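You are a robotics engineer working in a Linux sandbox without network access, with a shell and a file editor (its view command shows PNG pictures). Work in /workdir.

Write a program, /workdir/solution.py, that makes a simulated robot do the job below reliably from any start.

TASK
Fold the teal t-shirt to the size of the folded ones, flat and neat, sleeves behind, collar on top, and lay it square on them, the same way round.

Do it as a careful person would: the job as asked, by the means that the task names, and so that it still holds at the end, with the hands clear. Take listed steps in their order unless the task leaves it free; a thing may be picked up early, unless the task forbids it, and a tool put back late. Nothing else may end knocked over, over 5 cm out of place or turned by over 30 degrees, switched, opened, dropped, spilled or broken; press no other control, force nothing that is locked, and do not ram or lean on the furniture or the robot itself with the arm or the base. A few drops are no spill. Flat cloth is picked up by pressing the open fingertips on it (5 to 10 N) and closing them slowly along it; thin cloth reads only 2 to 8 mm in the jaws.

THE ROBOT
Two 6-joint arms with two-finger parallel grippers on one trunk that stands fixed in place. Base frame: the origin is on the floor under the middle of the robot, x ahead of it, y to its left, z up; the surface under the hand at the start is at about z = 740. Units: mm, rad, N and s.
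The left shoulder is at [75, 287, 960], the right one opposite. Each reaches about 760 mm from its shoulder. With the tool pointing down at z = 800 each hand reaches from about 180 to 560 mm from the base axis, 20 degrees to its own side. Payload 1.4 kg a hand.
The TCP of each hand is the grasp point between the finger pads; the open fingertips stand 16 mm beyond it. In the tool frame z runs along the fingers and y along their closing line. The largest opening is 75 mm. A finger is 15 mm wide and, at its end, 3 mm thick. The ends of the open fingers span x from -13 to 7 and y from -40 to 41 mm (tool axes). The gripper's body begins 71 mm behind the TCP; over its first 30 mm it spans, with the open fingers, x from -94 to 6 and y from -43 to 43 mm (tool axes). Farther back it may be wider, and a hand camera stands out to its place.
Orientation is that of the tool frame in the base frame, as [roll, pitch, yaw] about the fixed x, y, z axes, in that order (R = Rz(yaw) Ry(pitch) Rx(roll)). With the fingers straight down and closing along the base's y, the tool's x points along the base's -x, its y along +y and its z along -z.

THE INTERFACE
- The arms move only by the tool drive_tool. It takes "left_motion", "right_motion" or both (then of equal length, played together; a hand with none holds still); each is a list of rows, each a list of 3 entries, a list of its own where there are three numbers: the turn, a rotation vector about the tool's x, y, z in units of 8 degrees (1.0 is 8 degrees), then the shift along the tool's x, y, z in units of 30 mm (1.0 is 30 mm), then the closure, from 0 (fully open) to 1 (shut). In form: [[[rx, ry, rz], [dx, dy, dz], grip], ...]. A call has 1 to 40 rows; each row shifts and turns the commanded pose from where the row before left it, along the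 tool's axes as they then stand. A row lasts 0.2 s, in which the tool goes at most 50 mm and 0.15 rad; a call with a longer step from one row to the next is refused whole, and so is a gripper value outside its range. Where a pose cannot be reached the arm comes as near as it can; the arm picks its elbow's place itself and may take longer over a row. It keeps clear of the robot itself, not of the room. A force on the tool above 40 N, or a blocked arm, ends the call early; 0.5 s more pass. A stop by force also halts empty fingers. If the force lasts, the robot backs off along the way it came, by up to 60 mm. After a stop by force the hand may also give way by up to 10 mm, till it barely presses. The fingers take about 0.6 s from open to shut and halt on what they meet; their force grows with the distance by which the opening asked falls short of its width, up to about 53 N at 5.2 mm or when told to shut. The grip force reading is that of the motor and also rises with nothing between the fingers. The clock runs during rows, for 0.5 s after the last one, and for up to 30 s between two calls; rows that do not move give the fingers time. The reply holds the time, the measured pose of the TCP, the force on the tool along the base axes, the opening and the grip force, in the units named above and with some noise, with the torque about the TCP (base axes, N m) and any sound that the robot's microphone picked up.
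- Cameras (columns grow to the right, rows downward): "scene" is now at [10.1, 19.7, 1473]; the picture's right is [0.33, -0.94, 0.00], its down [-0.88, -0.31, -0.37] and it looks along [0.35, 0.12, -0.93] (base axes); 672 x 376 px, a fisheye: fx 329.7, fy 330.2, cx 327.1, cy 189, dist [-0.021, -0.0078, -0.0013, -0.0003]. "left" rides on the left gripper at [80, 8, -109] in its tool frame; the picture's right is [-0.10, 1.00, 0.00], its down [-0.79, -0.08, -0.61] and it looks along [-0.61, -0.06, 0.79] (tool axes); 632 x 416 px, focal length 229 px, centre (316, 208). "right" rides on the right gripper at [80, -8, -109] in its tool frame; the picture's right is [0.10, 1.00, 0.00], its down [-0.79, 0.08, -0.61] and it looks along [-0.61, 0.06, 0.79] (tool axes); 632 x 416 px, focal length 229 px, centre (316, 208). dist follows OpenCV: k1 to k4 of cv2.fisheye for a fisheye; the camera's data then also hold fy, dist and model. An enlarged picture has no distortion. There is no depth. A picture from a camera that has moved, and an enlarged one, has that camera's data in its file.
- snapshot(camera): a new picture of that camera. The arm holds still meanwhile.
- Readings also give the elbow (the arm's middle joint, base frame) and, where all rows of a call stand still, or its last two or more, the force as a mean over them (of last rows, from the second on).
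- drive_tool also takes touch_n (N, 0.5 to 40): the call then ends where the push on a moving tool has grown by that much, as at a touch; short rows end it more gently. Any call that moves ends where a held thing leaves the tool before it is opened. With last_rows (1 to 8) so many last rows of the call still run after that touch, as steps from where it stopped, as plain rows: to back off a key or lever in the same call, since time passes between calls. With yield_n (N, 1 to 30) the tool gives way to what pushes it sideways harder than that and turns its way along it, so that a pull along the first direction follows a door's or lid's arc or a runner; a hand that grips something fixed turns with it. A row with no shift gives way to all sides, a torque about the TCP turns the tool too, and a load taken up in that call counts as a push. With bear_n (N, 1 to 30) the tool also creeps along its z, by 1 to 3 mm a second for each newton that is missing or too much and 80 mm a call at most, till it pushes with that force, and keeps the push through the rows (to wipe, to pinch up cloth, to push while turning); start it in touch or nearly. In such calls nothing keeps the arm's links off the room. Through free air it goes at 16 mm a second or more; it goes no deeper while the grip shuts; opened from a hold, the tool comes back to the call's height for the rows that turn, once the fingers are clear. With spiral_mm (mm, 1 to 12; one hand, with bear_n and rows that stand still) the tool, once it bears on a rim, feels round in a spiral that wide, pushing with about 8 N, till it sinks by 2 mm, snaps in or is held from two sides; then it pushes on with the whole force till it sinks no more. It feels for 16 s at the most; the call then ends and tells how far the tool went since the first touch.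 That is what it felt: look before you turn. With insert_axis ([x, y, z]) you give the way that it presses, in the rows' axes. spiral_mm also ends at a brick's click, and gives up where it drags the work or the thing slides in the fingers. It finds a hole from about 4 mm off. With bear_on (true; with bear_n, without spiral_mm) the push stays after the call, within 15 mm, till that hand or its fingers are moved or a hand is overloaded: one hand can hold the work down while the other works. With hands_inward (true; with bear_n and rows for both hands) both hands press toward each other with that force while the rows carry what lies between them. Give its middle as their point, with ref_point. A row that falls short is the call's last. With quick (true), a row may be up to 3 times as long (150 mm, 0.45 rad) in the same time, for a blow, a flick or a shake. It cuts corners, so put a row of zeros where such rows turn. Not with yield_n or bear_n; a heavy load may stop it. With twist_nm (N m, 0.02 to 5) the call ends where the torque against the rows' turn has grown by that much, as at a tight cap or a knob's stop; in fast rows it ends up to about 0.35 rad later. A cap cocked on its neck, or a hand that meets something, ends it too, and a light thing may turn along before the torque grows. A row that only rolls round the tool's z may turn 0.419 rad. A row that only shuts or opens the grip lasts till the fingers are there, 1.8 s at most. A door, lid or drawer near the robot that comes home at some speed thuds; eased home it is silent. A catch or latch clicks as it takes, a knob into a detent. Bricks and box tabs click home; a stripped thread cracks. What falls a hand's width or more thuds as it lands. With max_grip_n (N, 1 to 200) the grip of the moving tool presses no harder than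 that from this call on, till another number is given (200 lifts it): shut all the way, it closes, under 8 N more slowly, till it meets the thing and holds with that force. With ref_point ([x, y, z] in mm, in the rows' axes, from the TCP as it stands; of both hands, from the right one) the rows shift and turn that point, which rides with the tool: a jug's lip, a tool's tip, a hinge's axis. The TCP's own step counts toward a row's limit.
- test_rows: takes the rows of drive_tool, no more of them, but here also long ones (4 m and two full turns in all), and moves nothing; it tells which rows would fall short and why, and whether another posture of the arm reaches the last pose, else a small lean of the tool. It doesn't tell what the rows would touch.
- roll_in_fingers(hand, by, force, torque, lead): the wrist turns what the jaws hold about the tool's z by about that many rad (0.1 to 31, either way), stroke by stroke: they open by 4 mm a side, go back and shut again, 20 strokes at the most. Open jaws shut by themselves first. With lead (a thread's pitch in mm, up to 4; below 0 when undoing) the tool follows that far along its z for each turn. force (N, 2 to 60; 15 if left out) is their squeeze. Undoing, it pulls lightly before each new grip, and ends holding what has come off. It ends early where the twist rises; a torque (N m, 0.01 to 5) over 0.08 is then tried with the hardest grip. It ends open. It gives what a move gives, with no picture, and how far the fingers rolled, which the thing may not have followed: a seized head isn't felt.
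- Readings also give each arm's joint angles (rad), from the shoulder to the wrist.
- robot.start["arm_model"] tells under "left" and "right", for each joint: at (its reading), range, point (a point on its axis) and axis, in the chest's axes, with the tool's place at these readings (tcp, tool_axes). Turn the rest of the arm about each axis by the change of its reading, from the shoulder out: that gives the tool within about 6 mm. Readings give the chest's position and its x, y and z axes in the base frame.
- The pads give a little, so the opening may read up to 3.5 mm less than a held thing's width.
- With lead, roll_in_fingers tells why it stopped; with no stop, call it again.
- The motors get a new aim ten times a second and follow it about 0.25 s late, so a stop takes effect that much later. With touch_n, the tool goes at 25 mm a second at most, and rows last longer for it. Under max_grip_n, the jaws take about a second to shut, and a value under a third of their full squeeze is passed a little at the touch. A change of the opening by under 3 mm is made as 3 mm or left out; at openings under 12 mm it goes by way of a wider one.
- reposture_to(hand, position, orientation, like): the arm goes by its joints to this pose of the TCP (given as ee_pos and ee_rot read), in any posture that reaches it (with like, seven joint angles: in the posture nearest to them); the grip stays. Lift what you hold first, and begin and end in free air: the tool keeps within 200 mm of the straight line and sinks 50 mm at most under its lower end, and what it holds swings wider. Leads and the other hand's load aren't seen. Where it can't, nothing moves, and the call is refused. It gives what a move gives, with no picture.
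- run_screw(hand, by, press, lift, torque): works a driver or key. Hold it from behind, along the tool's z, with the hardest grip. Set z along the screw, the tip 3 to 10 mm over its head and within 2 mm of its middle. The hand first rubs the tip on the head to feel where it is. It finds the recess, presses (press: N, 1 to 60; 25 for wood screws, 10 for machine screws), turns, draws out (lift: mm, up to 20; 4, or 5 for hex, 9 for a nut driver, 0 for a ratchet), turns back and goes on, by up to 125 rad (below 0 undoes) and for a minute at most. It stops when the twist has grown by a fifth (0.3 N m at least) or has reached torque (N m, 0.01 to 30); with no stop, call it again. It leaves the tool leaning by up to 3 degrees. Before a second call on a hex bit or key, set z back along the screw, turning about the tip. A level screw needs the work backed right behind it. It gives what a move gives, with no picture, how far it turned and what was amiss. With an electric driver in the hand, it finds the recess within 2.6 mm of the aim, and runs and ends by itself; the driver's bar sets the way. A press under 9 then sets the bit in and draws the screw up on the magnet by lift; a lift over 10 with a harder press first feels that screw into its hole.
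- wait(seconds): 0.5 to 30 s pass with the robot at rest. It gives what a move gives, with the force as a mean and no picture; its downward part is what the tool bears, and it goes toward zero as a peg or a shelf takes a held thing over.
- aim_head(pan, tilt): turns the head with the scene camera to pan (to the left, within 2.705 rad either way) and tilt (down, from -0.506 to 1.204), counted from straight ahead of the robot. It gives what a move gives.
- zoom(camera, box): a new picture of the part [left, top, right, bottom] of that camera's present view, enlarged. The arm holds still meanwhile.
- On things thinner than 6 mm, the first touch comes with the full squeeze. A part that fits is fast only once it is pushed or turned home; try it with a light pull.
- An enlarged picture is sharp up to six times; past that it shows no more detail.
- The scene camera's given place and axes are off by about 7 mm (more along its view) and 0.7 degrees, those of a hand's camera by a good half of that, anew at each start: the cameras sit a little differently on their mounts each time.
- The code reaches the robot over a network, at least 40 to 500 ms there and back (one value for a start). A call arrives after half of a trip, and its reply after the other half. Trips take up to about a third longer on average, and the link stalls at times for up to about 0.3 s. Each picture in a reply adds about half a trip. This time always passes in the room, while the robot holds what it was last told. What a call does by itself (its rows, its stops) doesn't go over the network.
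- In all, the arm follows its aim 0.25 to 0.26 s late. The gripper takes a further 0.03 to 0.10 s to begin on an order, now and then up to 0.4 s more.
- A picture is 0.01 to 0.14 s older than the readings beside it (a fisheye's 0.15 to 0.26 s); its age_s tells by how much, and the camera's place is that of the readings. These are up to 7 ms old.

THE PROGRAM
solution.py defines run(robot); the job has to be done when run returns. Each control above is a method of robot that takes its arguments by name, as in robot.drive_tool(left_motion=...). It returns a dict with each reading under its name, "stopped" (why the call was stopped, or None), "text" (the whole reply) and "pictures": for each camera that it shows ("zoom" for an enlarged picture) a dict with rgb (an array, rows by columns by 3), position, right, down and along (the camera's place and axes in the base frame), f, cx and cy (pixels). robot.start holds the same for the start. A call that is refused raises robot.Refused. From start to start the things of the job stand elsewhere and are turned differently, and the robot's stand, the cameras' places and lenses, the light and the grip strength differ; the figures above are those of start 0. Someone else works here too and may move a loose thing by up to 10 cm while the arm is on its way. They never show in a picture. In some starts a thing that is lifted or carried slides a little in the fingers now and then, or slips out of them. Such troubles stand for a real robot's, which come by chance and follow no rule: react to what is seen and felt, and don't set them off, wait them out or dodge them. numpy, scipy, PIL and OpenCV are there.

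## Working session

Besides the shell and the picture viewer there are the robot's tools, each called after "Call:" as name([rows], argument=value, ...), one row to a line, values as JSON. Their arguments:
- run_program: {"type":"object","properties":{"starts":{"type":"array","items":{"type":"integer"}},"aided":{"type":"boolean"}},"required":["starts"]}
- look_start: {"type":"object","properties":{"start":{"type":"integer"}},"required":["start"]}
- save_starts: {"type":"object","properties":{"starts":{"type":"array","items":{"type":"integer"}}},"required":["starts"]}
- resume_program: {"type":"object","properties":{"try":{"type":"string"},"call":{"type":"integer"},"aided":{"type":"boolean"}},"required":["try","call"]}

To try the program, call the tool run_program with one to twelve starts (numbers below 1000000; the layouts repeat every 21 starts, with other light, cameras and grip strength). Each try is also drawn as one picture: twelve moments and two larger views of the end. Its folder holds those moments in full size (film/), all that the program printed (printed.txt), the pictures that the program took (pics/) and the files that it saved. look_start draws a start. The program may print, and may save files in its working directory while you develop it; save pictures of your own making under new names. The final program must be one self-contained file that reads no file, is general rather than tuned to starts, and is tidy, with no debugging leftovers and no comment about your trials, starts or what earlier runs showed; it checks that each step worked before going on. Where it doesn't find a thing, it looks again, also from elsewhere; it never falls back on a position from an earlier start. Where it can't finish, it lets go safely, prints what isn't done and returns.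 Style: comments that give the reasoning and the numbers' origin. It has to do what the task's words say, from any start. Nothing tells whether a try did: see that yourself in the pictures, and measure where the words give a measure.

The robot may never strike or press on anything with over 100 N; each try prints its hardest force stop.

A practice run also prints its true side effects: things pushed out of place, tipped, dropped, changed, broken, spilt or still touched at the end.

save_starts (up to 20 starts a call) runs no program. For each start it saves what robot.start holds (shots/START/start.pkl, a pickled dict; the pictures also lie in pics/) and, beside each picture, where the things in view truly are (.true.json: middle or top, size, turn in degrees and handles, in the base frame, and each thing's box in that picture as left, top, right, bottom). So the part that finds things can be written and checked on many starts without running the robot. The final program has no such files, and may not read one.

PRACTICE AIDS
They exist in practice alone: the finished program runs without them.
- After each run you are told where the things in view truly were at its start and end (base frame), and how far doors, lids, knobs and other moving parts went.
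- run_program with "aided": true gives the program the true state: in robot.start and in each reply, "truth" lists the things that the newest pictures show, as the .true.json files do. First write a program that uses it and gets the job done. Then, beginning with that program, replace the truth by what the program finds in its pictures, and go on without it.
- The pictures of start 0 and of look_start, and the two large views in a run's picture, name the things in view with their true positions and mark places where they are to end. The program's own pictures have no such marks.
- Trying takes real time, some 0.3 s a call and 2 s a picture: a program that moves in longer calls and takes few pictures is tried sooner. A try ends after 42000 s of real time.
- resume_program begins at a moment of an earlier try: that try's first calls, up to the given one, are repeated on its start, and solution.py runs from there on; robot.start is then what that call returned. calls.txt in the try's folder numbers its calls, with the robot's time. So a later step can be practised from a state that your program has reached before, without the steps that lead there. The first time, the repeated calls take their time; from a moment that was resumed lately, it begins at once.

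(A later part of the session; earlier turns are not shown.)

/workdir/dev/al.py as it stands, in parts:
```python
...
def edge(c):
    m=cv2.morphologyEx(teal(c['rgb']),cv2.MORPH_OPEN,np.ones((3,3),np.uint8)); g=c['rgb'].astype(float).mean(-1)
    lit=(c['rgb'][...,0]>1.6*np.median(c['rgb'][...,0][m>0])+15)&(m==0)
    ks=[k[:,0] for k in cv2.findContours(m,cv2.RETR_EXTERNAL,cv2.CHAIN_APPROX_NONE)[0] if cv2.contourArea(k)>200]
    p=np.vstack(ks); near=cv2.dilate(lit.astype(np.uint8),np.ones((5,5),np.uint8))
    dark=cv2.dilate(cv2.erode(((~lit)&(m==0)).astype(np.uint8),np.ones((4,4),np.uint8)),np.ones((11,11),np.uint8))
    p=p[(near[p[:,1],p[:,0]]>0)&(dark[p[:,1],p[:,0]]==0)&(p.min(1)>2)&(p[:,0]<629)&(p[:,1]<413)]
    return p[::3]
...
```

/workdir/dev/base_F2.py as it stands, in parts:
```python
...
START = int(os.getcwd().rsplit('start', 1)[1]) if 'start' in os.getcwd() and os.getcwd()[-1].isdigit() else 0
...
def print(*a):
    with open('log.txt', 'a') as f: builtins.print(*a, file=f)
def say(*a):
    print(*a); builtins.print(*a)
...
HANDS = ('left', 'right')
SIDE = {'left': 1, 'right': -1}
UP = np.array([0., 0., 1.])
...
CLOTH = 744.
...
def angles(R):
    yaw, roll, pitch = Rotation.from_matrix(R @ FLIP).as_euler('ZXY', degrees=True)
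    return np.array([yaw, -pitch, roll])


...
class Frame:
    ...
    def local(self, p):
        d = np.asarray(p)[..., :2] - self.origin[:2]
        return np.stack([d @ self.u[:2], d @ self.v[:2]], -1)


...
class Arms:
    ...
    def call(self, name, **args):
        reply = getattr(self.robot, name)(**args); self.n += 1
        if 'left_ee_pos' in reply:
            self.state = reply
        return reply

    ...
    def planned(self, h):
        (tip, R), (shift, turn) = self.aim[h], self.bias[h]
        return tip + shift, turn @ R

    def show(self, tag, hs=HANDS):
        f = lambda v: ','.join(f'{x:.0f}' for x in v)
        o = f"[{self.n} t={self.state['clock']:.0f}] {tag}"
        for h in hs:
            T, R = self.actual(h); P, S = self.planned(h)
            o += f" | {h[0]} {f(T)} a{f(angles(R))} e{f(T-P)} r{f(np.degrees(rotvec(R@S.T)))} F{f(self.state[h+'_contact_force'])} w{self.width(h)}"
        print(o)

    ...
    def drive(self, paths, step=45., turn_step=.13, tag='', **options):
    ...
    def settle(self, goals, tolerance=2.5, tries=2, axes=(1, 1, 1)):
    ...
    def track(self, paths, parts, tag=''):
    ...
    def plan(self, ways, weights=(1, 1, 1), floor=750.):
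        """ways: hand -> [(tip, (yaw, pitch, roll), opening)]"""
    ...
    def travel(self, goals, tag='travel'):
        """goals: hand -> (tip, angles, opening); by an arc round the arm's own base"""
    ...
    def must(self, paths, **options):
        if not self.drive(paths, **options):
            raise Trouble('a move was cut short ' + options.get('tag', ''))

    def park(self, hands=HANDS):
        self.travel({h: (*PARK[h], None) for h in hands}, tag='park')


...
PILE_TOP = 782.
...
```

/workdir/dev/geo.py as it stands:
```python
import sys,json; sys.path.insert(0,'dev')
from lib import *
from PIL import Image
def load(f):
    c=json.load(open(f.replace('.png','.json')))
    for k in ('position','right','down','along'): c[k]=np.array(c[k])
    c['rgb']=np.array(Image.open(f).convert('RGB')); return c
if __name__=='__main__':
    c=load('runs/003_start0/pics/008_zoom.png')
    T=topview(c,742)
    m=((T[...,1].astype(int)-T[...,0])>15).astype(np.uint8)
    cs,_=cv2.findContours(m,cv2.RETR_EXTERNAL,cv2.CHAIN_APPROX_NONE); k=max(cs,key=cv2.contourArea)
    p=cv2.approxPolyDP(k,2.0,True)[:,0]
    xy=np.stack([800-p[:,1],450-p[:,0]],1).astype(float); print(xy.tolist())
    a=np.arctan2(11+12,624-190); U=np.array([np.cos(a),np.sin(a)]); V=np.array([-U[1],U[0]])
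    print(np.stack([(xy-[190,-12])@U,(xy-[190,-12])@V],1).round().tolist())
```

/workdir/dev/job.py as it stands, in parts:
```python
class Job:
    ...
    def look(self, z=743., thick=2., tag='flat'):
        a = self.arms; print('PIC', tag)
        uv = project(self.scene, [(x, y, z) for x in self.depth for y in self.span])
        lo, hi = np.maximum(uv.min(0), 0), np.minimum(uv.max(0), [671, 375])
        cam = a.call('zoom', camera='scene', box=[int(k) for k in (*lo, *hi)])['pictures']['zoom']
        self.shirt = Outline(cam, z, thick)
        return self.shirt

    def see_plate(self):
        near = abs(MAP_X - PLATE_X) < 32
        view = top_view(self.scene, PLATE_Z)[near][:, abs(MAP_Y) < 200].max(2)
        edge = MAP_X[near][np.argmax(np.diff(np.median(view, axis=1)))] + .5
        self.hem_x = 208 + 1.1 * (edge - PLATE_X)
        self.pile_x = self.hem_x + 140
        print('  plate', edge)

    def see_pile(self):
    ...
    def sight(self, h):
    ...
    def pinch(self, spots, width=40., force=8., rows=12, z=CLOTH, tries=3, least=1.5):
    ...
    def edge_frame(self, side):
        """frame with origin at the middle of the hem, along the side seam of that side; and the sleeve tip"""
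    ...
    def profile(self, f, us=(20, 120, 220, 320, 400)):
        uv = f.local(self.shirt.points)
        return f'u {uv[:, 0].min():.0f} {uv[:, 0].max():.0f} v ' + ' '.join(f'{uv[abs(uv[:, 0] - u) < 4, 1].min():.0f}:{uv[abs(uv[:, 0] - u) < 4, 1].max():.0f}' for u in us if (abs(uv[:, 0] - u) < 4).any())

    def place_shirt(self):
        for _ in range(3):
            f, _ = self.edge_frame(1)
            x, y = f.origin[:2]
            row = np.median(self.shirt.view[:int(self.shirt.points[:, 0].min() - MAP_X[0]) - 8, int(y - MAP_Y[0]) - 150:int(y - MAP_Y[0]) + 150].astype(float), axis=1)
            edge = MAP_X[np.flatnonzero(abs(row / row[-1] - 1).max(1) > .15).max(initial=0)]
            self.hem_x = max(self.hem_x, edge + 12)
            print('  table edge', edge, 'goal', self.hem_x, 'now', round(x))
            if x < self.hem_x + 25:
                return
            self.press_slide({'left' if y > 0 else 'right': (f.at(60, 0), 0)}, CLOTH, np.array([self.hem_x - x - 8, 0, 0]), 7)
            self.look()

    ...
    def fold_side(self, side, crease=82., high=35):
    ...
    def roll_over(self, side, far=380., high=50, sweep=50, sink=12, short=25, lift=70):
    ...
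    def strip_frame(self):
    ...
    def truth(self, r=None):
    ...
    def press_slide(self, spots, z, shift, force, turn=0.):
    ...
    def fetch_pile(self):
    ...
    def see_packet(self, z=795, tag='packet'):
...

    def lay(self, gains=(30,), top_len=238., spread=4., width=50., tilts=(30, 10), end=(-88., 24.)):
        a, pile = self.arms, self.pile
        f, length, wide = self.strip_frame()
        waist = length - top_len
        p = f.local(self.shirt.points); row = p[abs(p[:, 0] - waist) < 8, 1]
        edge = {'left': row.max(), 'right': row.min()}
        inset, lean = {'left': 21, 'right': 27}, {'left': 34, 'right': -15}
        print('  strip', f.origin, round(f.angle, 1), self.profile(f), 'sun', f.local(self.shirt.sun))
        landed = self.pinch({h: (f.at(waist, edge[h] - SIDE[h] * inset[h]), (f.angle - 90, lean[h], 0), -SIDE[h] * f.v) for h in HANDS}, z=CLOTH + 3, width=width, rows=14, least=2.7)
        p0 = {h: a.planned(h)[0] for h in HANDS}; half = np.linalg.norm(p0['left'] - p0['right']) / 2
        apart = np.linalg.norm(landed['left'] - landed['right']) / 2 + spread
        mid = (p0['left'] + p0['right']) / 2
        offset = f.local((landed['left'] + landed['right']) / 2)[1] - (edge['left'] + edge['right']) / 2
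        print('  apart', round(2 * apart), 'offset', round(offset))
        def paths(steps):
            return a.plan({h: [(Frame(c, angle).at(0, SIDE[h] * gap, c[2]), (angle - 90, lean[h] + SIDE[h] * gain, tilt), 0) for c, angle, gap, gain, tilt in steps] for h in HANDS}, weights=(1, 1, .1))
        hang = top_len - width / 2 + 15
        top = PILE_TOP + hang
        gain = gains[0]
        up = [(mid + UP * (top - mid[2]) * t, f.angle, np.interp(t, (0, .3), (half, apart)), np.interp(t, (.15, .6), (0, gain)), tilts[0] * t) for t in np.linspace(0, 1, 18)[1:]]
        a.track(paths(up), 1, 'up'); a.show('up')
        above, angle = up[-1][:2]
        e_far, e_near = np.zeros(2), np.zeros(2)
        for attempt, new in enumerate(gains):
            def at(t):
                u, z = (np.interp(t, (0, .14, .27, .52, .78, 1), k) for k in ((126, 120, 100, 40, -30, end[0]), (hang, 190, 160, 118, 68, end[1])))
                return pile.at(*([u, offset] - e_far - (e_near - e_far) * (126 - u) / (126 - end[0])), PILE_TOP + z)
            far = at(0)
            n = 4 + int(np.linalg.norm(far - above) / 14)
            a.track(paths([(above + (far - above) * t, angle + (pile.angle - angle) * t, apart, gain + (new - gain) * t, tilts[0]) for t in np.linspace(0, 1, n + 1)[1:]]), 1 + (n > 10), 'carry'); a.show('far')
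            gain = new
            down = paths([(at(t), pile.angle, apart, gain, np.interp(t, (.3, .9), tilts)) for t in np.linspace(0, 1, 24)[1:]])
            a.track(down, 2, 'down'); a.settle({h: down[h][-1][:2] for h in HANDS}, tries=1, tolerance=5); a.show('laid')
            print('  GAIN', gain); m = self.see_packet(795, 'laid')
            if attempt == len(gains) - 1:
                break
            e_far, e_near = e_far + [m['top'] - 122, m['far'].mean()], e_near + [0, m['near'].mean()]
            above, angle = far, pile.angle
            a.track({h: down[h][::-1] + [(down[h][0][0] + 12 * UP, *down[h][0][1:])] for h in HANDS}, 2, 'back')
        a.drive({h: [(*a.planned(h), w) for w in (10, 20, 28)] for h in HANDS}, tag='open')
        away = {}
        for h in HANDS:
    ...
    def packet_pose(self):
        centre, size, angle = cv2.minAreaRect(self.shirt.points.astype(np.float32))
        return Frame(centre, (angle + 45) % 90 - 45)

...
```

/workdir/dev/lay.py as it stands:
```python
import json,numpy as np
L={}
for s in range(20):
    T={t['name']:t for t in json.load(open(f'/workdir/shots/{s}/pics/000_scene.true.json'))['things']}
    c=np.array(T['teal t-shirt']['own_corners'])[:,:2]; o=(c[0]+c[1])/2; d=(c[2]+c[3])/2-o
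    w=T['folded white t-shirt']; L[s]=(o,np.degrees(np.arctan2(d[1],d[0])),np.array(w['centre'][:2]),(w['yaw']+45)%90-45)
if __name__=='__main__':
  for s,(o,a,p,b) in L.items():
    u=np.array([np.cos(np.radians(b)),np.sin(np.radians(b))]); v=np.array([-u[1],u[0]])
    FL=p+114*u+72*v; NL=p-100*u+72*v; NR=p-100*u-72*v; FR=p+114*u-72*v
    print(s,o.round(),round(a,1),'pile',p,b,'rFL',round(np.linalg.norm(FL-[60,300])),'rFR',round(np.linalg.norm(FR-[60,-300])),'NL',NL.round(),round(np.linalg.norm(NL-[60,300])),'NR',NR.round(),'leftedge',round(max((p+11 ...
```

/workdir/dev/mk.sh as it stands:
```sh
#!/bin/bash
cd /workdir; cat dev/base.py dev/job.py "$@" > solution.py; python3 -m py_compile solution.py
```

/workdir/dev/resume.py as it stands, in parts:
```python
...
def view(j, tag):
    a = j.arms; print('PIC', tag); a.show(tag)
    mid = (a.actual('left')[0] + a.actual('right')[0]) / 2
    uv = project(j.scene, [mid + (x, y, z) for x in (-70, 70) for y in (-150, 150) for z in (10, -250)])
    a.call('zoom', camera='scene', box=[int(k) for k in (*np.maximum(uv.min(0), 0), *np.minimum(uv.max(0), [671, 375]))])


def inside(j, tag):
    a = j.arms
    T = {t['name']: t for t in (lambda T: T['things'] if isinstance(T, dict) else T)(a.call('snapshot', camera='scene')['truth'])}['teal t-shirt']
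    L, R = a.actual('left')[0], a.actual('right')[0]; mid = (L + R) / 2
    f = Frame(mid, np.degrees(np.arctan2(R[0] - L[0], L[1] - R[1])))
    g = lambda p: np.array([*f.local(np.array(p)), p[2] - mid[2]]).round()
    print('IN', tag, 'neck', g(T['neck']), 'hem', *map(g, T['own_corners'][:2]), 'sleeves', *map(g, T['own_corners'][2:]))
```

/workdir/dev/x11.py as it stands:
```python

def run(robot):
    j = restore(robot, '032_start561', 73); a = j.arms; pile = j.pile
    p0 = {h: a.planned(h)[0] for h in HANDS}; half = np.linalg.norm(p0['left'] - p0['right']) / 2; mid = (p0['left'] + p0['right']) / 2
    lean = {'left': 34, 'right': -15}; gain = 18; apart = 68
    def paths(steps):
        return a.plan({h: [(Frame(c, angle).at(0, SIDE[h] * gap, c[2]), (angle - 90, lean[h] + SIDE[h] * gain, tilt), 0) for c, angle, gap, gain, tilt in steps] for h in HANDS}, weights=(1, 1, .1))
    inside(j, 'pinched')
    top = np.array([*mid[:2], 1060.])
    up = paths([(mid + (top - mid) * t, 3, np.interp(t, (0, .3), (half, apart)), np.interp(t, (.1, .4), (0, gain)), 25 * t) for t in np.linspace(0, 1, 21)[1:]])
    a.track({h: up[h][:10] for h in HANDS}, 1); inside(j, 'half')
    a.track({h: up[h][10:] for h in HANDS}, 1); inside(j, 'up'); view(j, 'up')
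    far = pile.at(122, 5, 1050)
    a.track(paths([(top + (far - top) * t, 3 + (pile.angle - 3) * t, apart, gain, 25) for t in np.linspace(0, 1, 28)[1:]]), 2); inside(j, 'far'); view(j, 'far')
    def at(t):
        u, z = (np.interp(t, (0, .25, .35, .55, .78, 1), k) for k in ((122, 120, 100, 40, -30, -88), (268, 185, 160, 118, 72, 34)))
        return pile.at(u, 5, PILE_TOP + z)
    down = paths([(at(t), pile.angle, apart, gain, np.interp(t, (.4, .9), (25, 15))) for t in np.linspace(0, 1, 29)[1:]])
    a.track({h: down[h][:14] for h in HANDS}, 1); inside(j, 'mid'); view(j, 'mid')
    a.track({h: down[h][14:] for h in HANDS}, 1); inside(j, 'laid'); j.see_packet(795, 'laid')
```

View /workdir/pics/sheet.png

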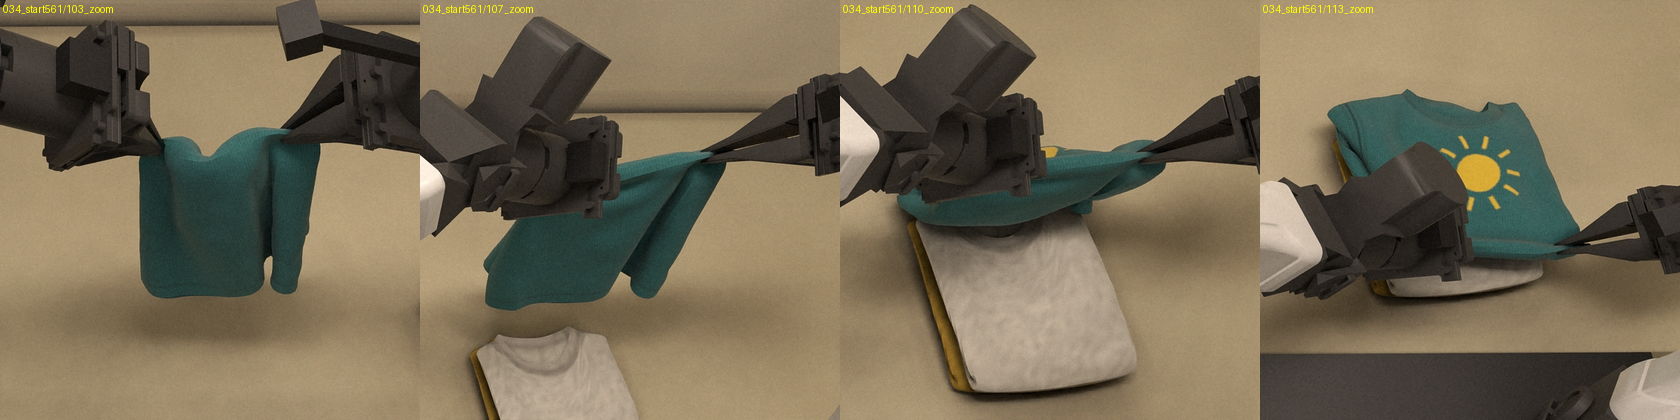

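```bash
cd /workdir; python3 dev/stage.py 032 6 0.62 side 745 '(250,225)'; for d in runs/032_*; do echo "$d $(grep -E '^u |^  crease|^roll' $d/log.txt | cut -c1-70 | tr '\n' '|')"; done; grep -E "landed|PINCH|crept|\] (fold|drag)" runs/032_start583/log.txt | cut -c1-170
```

```text
(618, 1668, 3)
runs/032_start504 u -17 425 v -159:72 -156:81 -154:83 -242:85 -98:85|  crease 64.733089338163 70.16841728530274|roll 1 u -21 419 v -79:94 -80:96 -76:97 -73:98 -67:96|
runs/032_start511 u -3 443 v -71:157 -83:155 -85:152 -88:229 -87:148|  crease 65.02450451111322 71.8967180237723|roll -1 u -4 442 v -78:89 -85:89 -91:81 -96:76 -99:70|
runs/032_start517 u -2 433 v -79:160 -83:158 -85:155 -87:231 -88:131|  crease 75.41649642615786 72.66476936667434|roll -1 u -2 426 v -95:90 -90:87 -89:78 -95:74 -94:70|
runs/032_start526 u -6 439 v -78:158 -82:158 -81:158 -83:245 -83:139|  crease 70.59784452893973 75.52086191528679|roll -1 u -17 418 v -95:72 -94:84 -92:92 -91:99 -89:97|
runs/032_start534 u -10 436 v -87:139 -87:145 -85:149 -83:244 -84:123|  crease 59.46144257869562 76.18204814579329|roll -1 u -2 437 v -88:87 -85:90 -84:86 -82:88 -81:91|
runs/032_start544 u -22 424 v -165:72 -161:78 -155:83 -239:89 -99:91|  crease 70.74822269853811 74.1703243750022|roll 1 u -18 433 v -72:89 -85:92 -88:93 -83:96 -77:98|
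runs/032_start548 u -19 422 v -150:85 -151:87 -151:86 -239:88 -88:84|  crease 69.4116540954086 72.69392959332195|roll 1 u -13 422 v -77:96 -81:99 -89:97 -91:95 -76:95|
runs/032_start550 u -1 451 v -64:161 -76:160 -82:158 -83:230 -85:170|  crease 60.49632981404967 73.72445563212342|roll -1 u -3 455 v -108:94 -105:96 -97:81 -95:77 -97:69|
runs/032_start561 u -4 451 v -162:78 -166:72 -169:68 -263:64 -172:62|  crease 73.03578875893704 71.63200045730896|roll 1 u -19 435 v -114:93 -94:95 -90:96 -82:97 -75:98|
runs/032_start578 u -16 428 v -95:147 -100:147 -102:147 -100:237 -97:99|  crease 77.62151408276716 80.00730568158636|roll -1 u 3 436 v -98:24 -99:73 -98:78 -100:82 -100:82|
runs/032_start583 u -3 437 v -142:136 -145:113 -148:101 -240:97 -123:92|  crease 139.41155109926834 80.9096643738426|
runs/032_start585 u -16 424 v -151:87 -151:90 -149:91 -239:91 -92:88|  crease 72.00397109824797 72.76577931481978|roll 1 u -17 422 v -77:104 -71:104 -77:102 -79:99 -75:98|
   landed right [-2.7  1.2  3.9] [-1.7 -5.   1.8] [-1.2 -4.4  1.6]
[18 t=41] PINCH | r 227,147,748 a-2,-6,2 e0,0,0 r0,0,0 F2,1,9 w1.8
   crept [-1.6  1.3  0.3]
   landed left [ 1.2  1.8 -3.2] [1.9 0.2 0.2] [ 2.1 -0.   0. ]
[25 t=57] PINCH | l 511,236,739 a2,0,-1 e0,0,0 r0,0,0 F4,-2,12 w2.8
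   crept [-1.1 -3.4 -1.6]
[27 t=60] drag | l 514,236,797 a2,1,-10 e5,6,-11 r2,-0,0 F6,0,-0 w2.8 | r 232,147,781 a-4,-3,30 e1,1,-9 r0,-1,0 F2,4,-2 w0.0
[29 t=65] fold | l 523,-13,773 a5,13,-16 e-2,9,-20 r3,0,-1 F4,-2,0 w2.8 | r 231,35,775 a-3,-5,28 e5,3,-9 r0,-2,-1 F-1,0,-1 w0.0
   landed right [-3.2  1.3  4. ] [-9.4 -6.   5.1] [-9.  -4.4  4.7]
[40 t=90] PINCH | r 239,165,749 a-10,-6,6 e0,0,0 r0,0,0 F3,2,10 w2.4
   crept [-2.3  1.7 -1. ]
   landed left [ 5.8 -0.9  1.2] [-0.2 23.2 -0.3] [-0.  22.1 -0.3]
[48 t=110] PINCH | l 592,98,747 a0,25,-2 e0,0,0 r0,0,0 F2,-2,11 w3.1
   crept [ 6.5 -6.5 -0.4]
[49 t=113] drag | l 583,212,807 a4,15,-11 e-1,-37,-7 r0,1,1 F-2,-1,-1 w3.0 | r 242,269,810 a-3,7,38 e2,-41,-4 r0,-1,1 F-1,-3,-0 w2.3
```

View /workdir/pics/sheet.png

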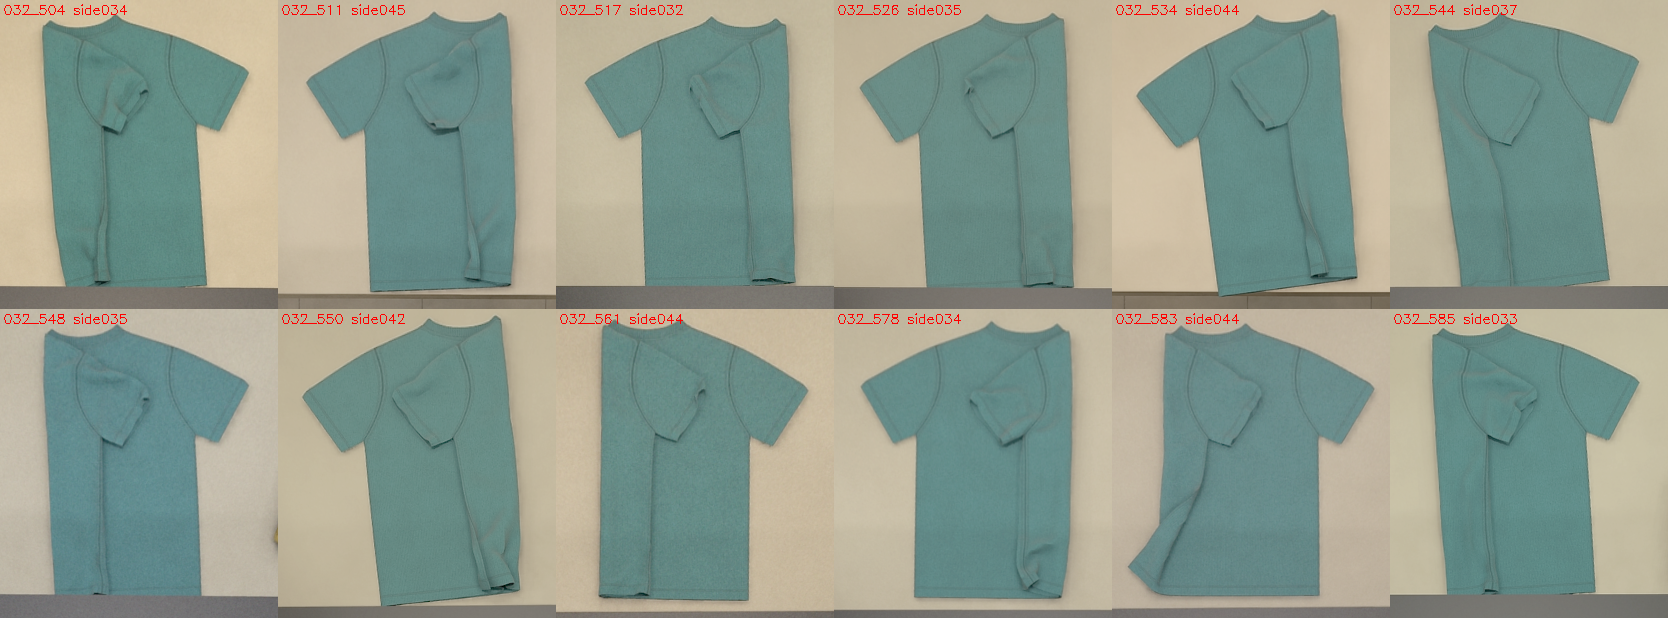

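```bash
cd /workdir
python3 - <<'E'
s=open('dev/job.py').read()
s=s.replace("def lay(self, gains=(30,), top_len=238., spread=4., width=50.,","def lay(self, gains=(30,), top_len=238., spread=4., width=50., deeper=0, force=8.,")
s=s.replace("inset, lean = {'left': 21, 'right': 27}","inset, lean = {'left': 21 + deeper, 'right': 27 + deeper}")
s=s.replace("width=width, rows=14, least=2.7)","width=width, rows=int(width / 3.4), force=force, least=2.7)")
s=s.replace("top = PILE_TOP + hang\n","top = PILE_TOP + hang + 30\n")
s=s.replace("(hang, 190, 160, 118, 68, end[1])","(hang + 30, hang - 38, 160, 118, 70, end[1])").replace("end=(-88., 24.)","end=(-92., 30.)")
s=s.replace("        a.track(paths(up), 1, 'up'); a.show('up')","        inside(self, 'pinched'); a.track(paths(up), 1, 'up'); view(self, 'up'); inside(self, 'up')")
s=s.replace("print('  GAIN', gain);","print('  GAIN', gain); inside(self, 'laid');")
s=s.replace("""            if x < self.hem_x + 25:
                return
            self.press_slide({'left' if y > 0 else 'right': (f.at(60, 0), 0)}, CLOTH, np.array([self.hem_x - x - 8, 0, 0]), 7)""","""            if x < self.hem_x + 25 and y > least:
                return
            shift = np.array([min(self.hem_x - x, 0), max(least + 40 - y, 0), 0])
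            way = f.local(f.origin + shift) / np.linalg.norm(shift)
            self.press_slide({'left': (f.at(*([238, 0] + way * [180, 135])), 0)}, CLOTH, shift * (1 + 10 / np.linalg.norm(shift)), 7)""").replace("def place_shirt(self):","def place_shirt(self, least=-25):")
s+='''
    def spin(self, point, z, yaw, turn, shift, force=7.):
        a, h = self.arms, 'left'
        a.travel({h: (np.array([*point[:2], z + 45]), (yaw, 0, 0), 75)})
        self.sight(h)
        low = a.plan({h: [(np.array([*point[:2], z + 14]), (yaw, 0, 0), 75)]}, (1, 1, 10))
        a.must(low, step=20, tag='low'); a.settle({h: low[h][0][:2]}, axes=(1, 1, 0))
        a.must({h: [(*a.planned(h), 75)] * 6}, bear_n=force, tag='press'); a.show('press', [h])
        for k in range(2):
            p = a.planned(h)[0]; goal = np.array([*(point + shift * (k + 1) / 2)[:2], p[2]])
            a.drive(a.plan({h: [(p + (goal - p) * t, (yaw + turn * (k + t) / 2, 0, 0), 75) for t in np.linspace(0, 1, 25)[1:]]}, (1, 1, 10)), bear_n=force, tag='spin'); a.show('spun', [h])
        a.drive({h: [(a.planned(h)[0] + 45 * UP, a.planned(h)[1], 75)]}, step=20)
        a.park([h])

    def fold_shoulders(self):
        a = self.arms
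        f, length, _ = self.strip_frame()
        p = f.local(self.shirt.points); u = length - 42
        row = p[abs(p[:, 0] - u) < 8, 1]; edge = {'left': row.max(), 'right': row.min()}
        landed = self.pinch({h: (f.at(u, edge[h] - SIDE[h] * 8), (f.angle, 20, 0), -SIDE[h] * f.v) for h in HANDS}, z=CLOTH + 2)
        uv = {h: f.local(landed[h]) for h in HANDS}
        fold = length - 232
        arc = {}
        for h in HANDS:
            r, first = uv[h][0] - fold, angles(a.planned(h)[1])
            arc[h] = [(f.at(fold + r * np.cos(t) + 8 * t / np.pi, uv[h][1] - SIDE[h] * 8, CLOTH + .8 * r * np.sin(t) + 42 * t / np.pi), (f.angle, np.interp(t, (0, 1.5, 2.9), (first[1], 45, -5)), 0), 0) for t in np.linspace(0, np.pi, 38)[1:]]
        arc = a.plan(arc)
        a.track(arc, 2, 'shoulders'); a.settle({h: arc[h][-1][:2] for h in HANDS}, tries=1); a.show('over')
        away = a.plan({h: [(a.planned(h)[0] + d, angles(a.planned(h)[1]), 30) for d in (0 * UP, -12 * f.u + SIDE[h] * 12 * f.v, -20 * f.u + SIDE[h] * 35 * f.v, -15 * f.u + SIDE[h] * 50 * f.v + 50 * UP)] for h in HANDS})
        a.drive({h: away[h][:1] for h in HANDS}); a.drive({h: away[h][1:] for h in HANDS}, step=12)
        a.park()
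'''
open('dev/job.py','w').write(s)
open('dev/x12.py','w').write('''

def run(robot):
    t0 = time.time(); j = Job(robot); a = j.arms
    k, layout = divmod(START, 21)
    print('VAR', k % 4)
    try:
        a.call('aim_head', pan=0., tilt=1.1); a.park(); j.see_pile(); j.see_plate(); j.look()
        if k % 4 < 2:
            j.place_shirt()
            to = j.fold_side(-1, 84); j.look(745, 6, 'side'); print(j.profile(to)); j.span = (-330, 330)
            to = j.roll_over(-1); j.look(747, 10, 'strip'); print('roll', j.profile(to))
            home = j.fetch_pile()
            j.lay((20,), width=68, force=10, deeper=[0, 12][k % 4]); j.see_packet(); j.truth()
        else:
            j.place_shirt(-100)
            side = -1 if j.edge_frame(1)[0].origin[1] > 0 else 1
            to = j.fold_side(side, 92); j.look(745, 6, 'side'); print(j.profile(to))
            to = j.fold_side(-side, 92, 40); j.look(747, 10, 'strip'); print(j.profile(to))
            f, length, _ = j.strip_frame()
            if k % 4 == 2:
                c = f.at(length / 2 + 10, 0)
                j.spin(c, CLOTH + 4, 55, -182, np.array([490, 90, 0]) - c); j.look(747, 10, 'spun')
            else:
                j.fold_shoulders(); j.look(752, 20, 'folded')
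                c = j.packet_pose().at(20, 0)
                j.spin(c, CLOTH + 14, 50, -182, np.array([520, 60, 0]) - c); j.look(752, 20, 'spun')
    except Trouble as e:
        say('TROUBLE', e)
    say('real', round(time.time() - t0), j.widths)
''')
r=open('dev/resume.py').read()
r=r.replace("    T = {t['name']: t for t in (lambda T: T['things'] if isinstance(T, dict) else T)(a.call('snapshot', camera='scene')['truth'])}['teal t-shirt']\n","    T = {t['name']: t for t in (lambda T: T['things'] if isinstance(T, dict) else T)(a.call('snapshot', camera='scene').get('truth') or [])}.get('teal t-shirt')\n    if not T: return\n")
open('dev/resume.py','w').write(r)
E
sh dev/mk.sh dev/resume.py dev/x12.py; for k in 588 609 630 651; do python3 dev/mock.py runs/032_start526 $k 2>&1 | tail -3; grep -c nosolve /tmp/mock/900_start$k/log.txt; done; grep -E "nosolve|spun|press|over|PINCH" /tmp/mock/900_start651/log.txt | cut -c1-170
```

```text
real 2 [6.0, 6.0, 6.0, 6.0, 6.0, 6.0]
calls 76 clock 140.10000000000005 /tmp/mock/900_start588/log.txt
0
real 2 [6.0, 6.0, 6.0, 6.0, 6.0, 6.0]
calls 76 clock 139.70000000000002 /tmp/mock/900_start609/log.txt
0
real 1 [6.0, 6.0, 6.0, 6.0]
calls 49 clock 103.20000000000002 /tmp/mock/900_start630/log.txt
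0
real 2 [6.0, 6.0, 6.0, 6.0, 6.0, 6.0]
calls 61 clock 135.1 /tmp/mock/900_start651/log.txt
0
[9 t=15] PINCH | l 238,-116,758 a3,-8,0 e0,0,0 r0,0,0 F1,-0,-0 w6.0
[15 t=26] PINCH | r 532,-186,758 a3,-0,-0 e0,0,0 r0,0,0 F-1,0,-1 w6.0
[27 t=55] PINCH | r 231,171,758 a-5,-12,3 e0,0,0 r0,0,0 F-1,0,-1 w6.0
[33 t=65] PINCH | l 502,267,758 a3,0,-0 e0,0,0 r0,0,0 F1,-0,-0 w6.0
[46 t=92] PINCH | l 573,71,760 a3,24,-0 e0,0,0 r0,0,0 F1,-0,-0 w6.0 | r 582,-104,760 a3,23,0 e0,0,0 r0,0,0 F-1,0,-1 w6.0
[48 t=100] over | l 208,45,786 a3,-5,0 e0,-0,-0 r0,0,0 F1,-0,-0 w6.0 | r 216,-113,786 a3,-5,0 e-0,-0,0 r0,-0,-0 F-1,0,-1 w6.0
[56 t=116] press | l 401,-306,772 a67,-29,-40 e0,0,0 r0,0,0 F1,-0,-0 w75.0
[57 t=124] spun | l 461,-123,772 a-42,28,-0 e0,0,0 r0,0,0 F1,-0,-0 w75.0
[58 t=129] spun | l 520,60,772 a-134,-2,1 e0,0,0 r0,0,0 F1,-0,-0 w75.0
PIC spun
```

```bash
cd /workdir && ls dev && cat dev/x12.py && wc -l dev/base.py dev/job.py solution.py && python3 dev/lay.py
```

```text
al.py
att.py
att2.py
att3.py
base.py
base_F1.py
base_F2.py
coll.py
coll2.py
crop.py
ends.py
geo.py
job.py
job_019.py
job_024.py
job_F1.py
job_F2.py
kin.py
lay.py
lib.py
mk.sh
mock.py
old
ops.py
packets.py
resume.py
sheet.py
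spheres.npy
stage.py
tops.py
x1.py
x10.py
x11.py
x12.py
x2.py
x3.py
x4.py
x5.py
x6.py
x7.py
x8.py
x9.py


def run(robot):
    t0 = time.time(); j = Job(robot); a = j.arms
    k, layout = divmod(START, 21)
    print('VAR', k % 4)
    try:
        a.call('aim_head', pan=0., tilt=1.1); a.park(); j.see_pile(); j.see_plate(); j.look()
        if k % 4 < 2:
            j.place_shirt()
            to = j.fold_side(-1, 84); j.look(745, 6, 'side'); print(j.profile(to)); j.span = (-330, 330)
            to = j.roll_over(-1); j.look(747, 10, 'strip'); print('roll', j.profile(to))
            home = j.fetch_pile()
            j.lay((20,), width=68, force=10, deeper=[0, 12][k % 4]); j.see_packet(); j.truth()
        else:
            j.place_shirt(-100)
            side = -1 if j.edge_frame(1)[0].origin[1] > 0 else 1
            to = j.fold_side(side, 92); j.look(745, 6, 'side'); print(j.profile(to))
            to = j.fold_side(-side, 92, 40); j.look(747, 10, 'strip'); print(j.profile(to))
            f, length, _ = j.strip_frame()
            if k % 4 == 2:
                c = f.at(length / 2 + 10, 0)
                j.spin(c, CLOTH + 4, 55, -182, np.array([490, 90, 0]) - c); j.look(747, 10, 'spun')
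            else:
                j.fold_shoulders(); j.look(752, 20, 'folded')
                c = j.packet_pose().at(20, 0)
                j.spin(c, CLOTH + 14, 50, -182, np.array([520, 60, 0]) - c); j.look(752, 20, 'spun')
    except Trouble as e:
        say('TROUBLE', e)
    say('real', round(time.time() - t0), j.widths)
  392 dev/base.py
  366 dev/job.py
  820 solution.py
 1578 total
0 [190. -12.] 3.0 pile [ 336. -409.] 17.0 rFL 708 rFR 431 NL [ 219. -369.] 688 NR [ 261. -507.] leftedge -285
1 [190.  38.] 3.0 pile [ 289. -291.] -3.0 rFL 629 rFR 346 NL [ 193. -214.] 531 NR [ 185. -358.] leftedge -190
2 [190. -12.] 3.0 pile [ 340. -376.] -18.0 rFL 763 rFR 408 NL [ 267. -277.] 613 NR [ 223. -414.] leftedge -250
3 [216. -22.] 2.9 pile [ 410. -454.] 14.0 rFL 792 rFR 517 NL [ 296. -408.] 746 NR [ 330. -548.] leftedge -334
4 [272.  90.] 6.8 pile [ 415. -307.] -3.0 rFL 718 rFR 473 NL [ 319. -230.] 590 NR [ 311. -374.] leftedge -206
5 [190. -62.] 3.0 pile [ 306. -453.] 15.0 rFL 736 rFR 422 NL [ 191. -409.] 721 NR [ 228. -548.] leftedge -332
6 [190. -12.] 3.0 pile [ 353. -408.] -15.0 rFL 790 rFR 437 NL [ 275. -313.] 649 NR [ 238. -452.] leftedge -287
7 [296. 120.] 3.1 pile [ 458. -290.] -13.0 rFL 757 rFR 500 NL [ 377. -197.] 590 NR [ 344. -338.] leftedge -172
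8 [290.  38.] 3.1 pile [ 478. -333.] 18.0 rFL 731 rFR 553 NL [ 361. -295.] 667 NR [ 405. -432.] leftedge -207
9 [290.  38.] 3.1 pile [ 481. -329.] -13.0 rFL 801 rFR 531 NL [ 400. -236.] 635 NR [ 367. -377.] leftedge -211
10 [276.  94.] 8.0 pile [ 467. -352.] 2.0 rFL 775 rFR 537 NL [ 365. -284.] 658 NR [ 370. -427.] leftedge -253
11 [220.  52.] -0.8 pile [ 337. -369.] -8.0 rFL 732 rFR 411 NL [ 248. -284.] 613 NR [ 228. -426.] leftedge -259
12 [190.  38.] 3.0 pile [ 409. -367.] 9.0 rFL 733 rFR 488 NL [ 299. -312.] 657 NR [ 321. -454.] leftedge -255
13 [190.  88.] 3.0 pile [ 276. -231.] 2.0 rFL 561 rFR 332 NL [ 174. -163.] 476 NR [ 179. -306.] leftedge -132
14 [180.  50.] 0.8 pile [ 304. -371.] -12.0 rFL 726 rFR 378 NL [ 221. -280.] 602 NR [ 191. -421.] leftedge -254
15 [234. -61.] 2.5 pile [ 362. -482.] 13.0 rFL 793 rFR 485 NL [ 248. -434.] 758 NR [ 281. -575.] leftedge -364
16 [240. -12.] 3.0 pile [ 381. -400.] 5.0 rFL 752 rFR 470 NL [ 275. -337.] 672 NR [ 288. -480.] leftedge -295
17 [240.  88.] 3.0 pile [ 372. -275.] -9.0 rFL 680 rFR 418 NL [ 284. -188.] 537 NR [ 262. -330.] leftedge -163
18 [190. -12.] 3.0 pile [ 287. -370.] -4.0 rFL 698 rFR 368 NL [ 192. -291.] 606 NR [ 182. -435.] leftedge -267
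19 [186. -69.] 4.6 pile [ 324. -491.] 11.0 rFL 787 rFR 458 NL [ 212. -439.] 755 NR [ 240. -581.] leftedge -376
```

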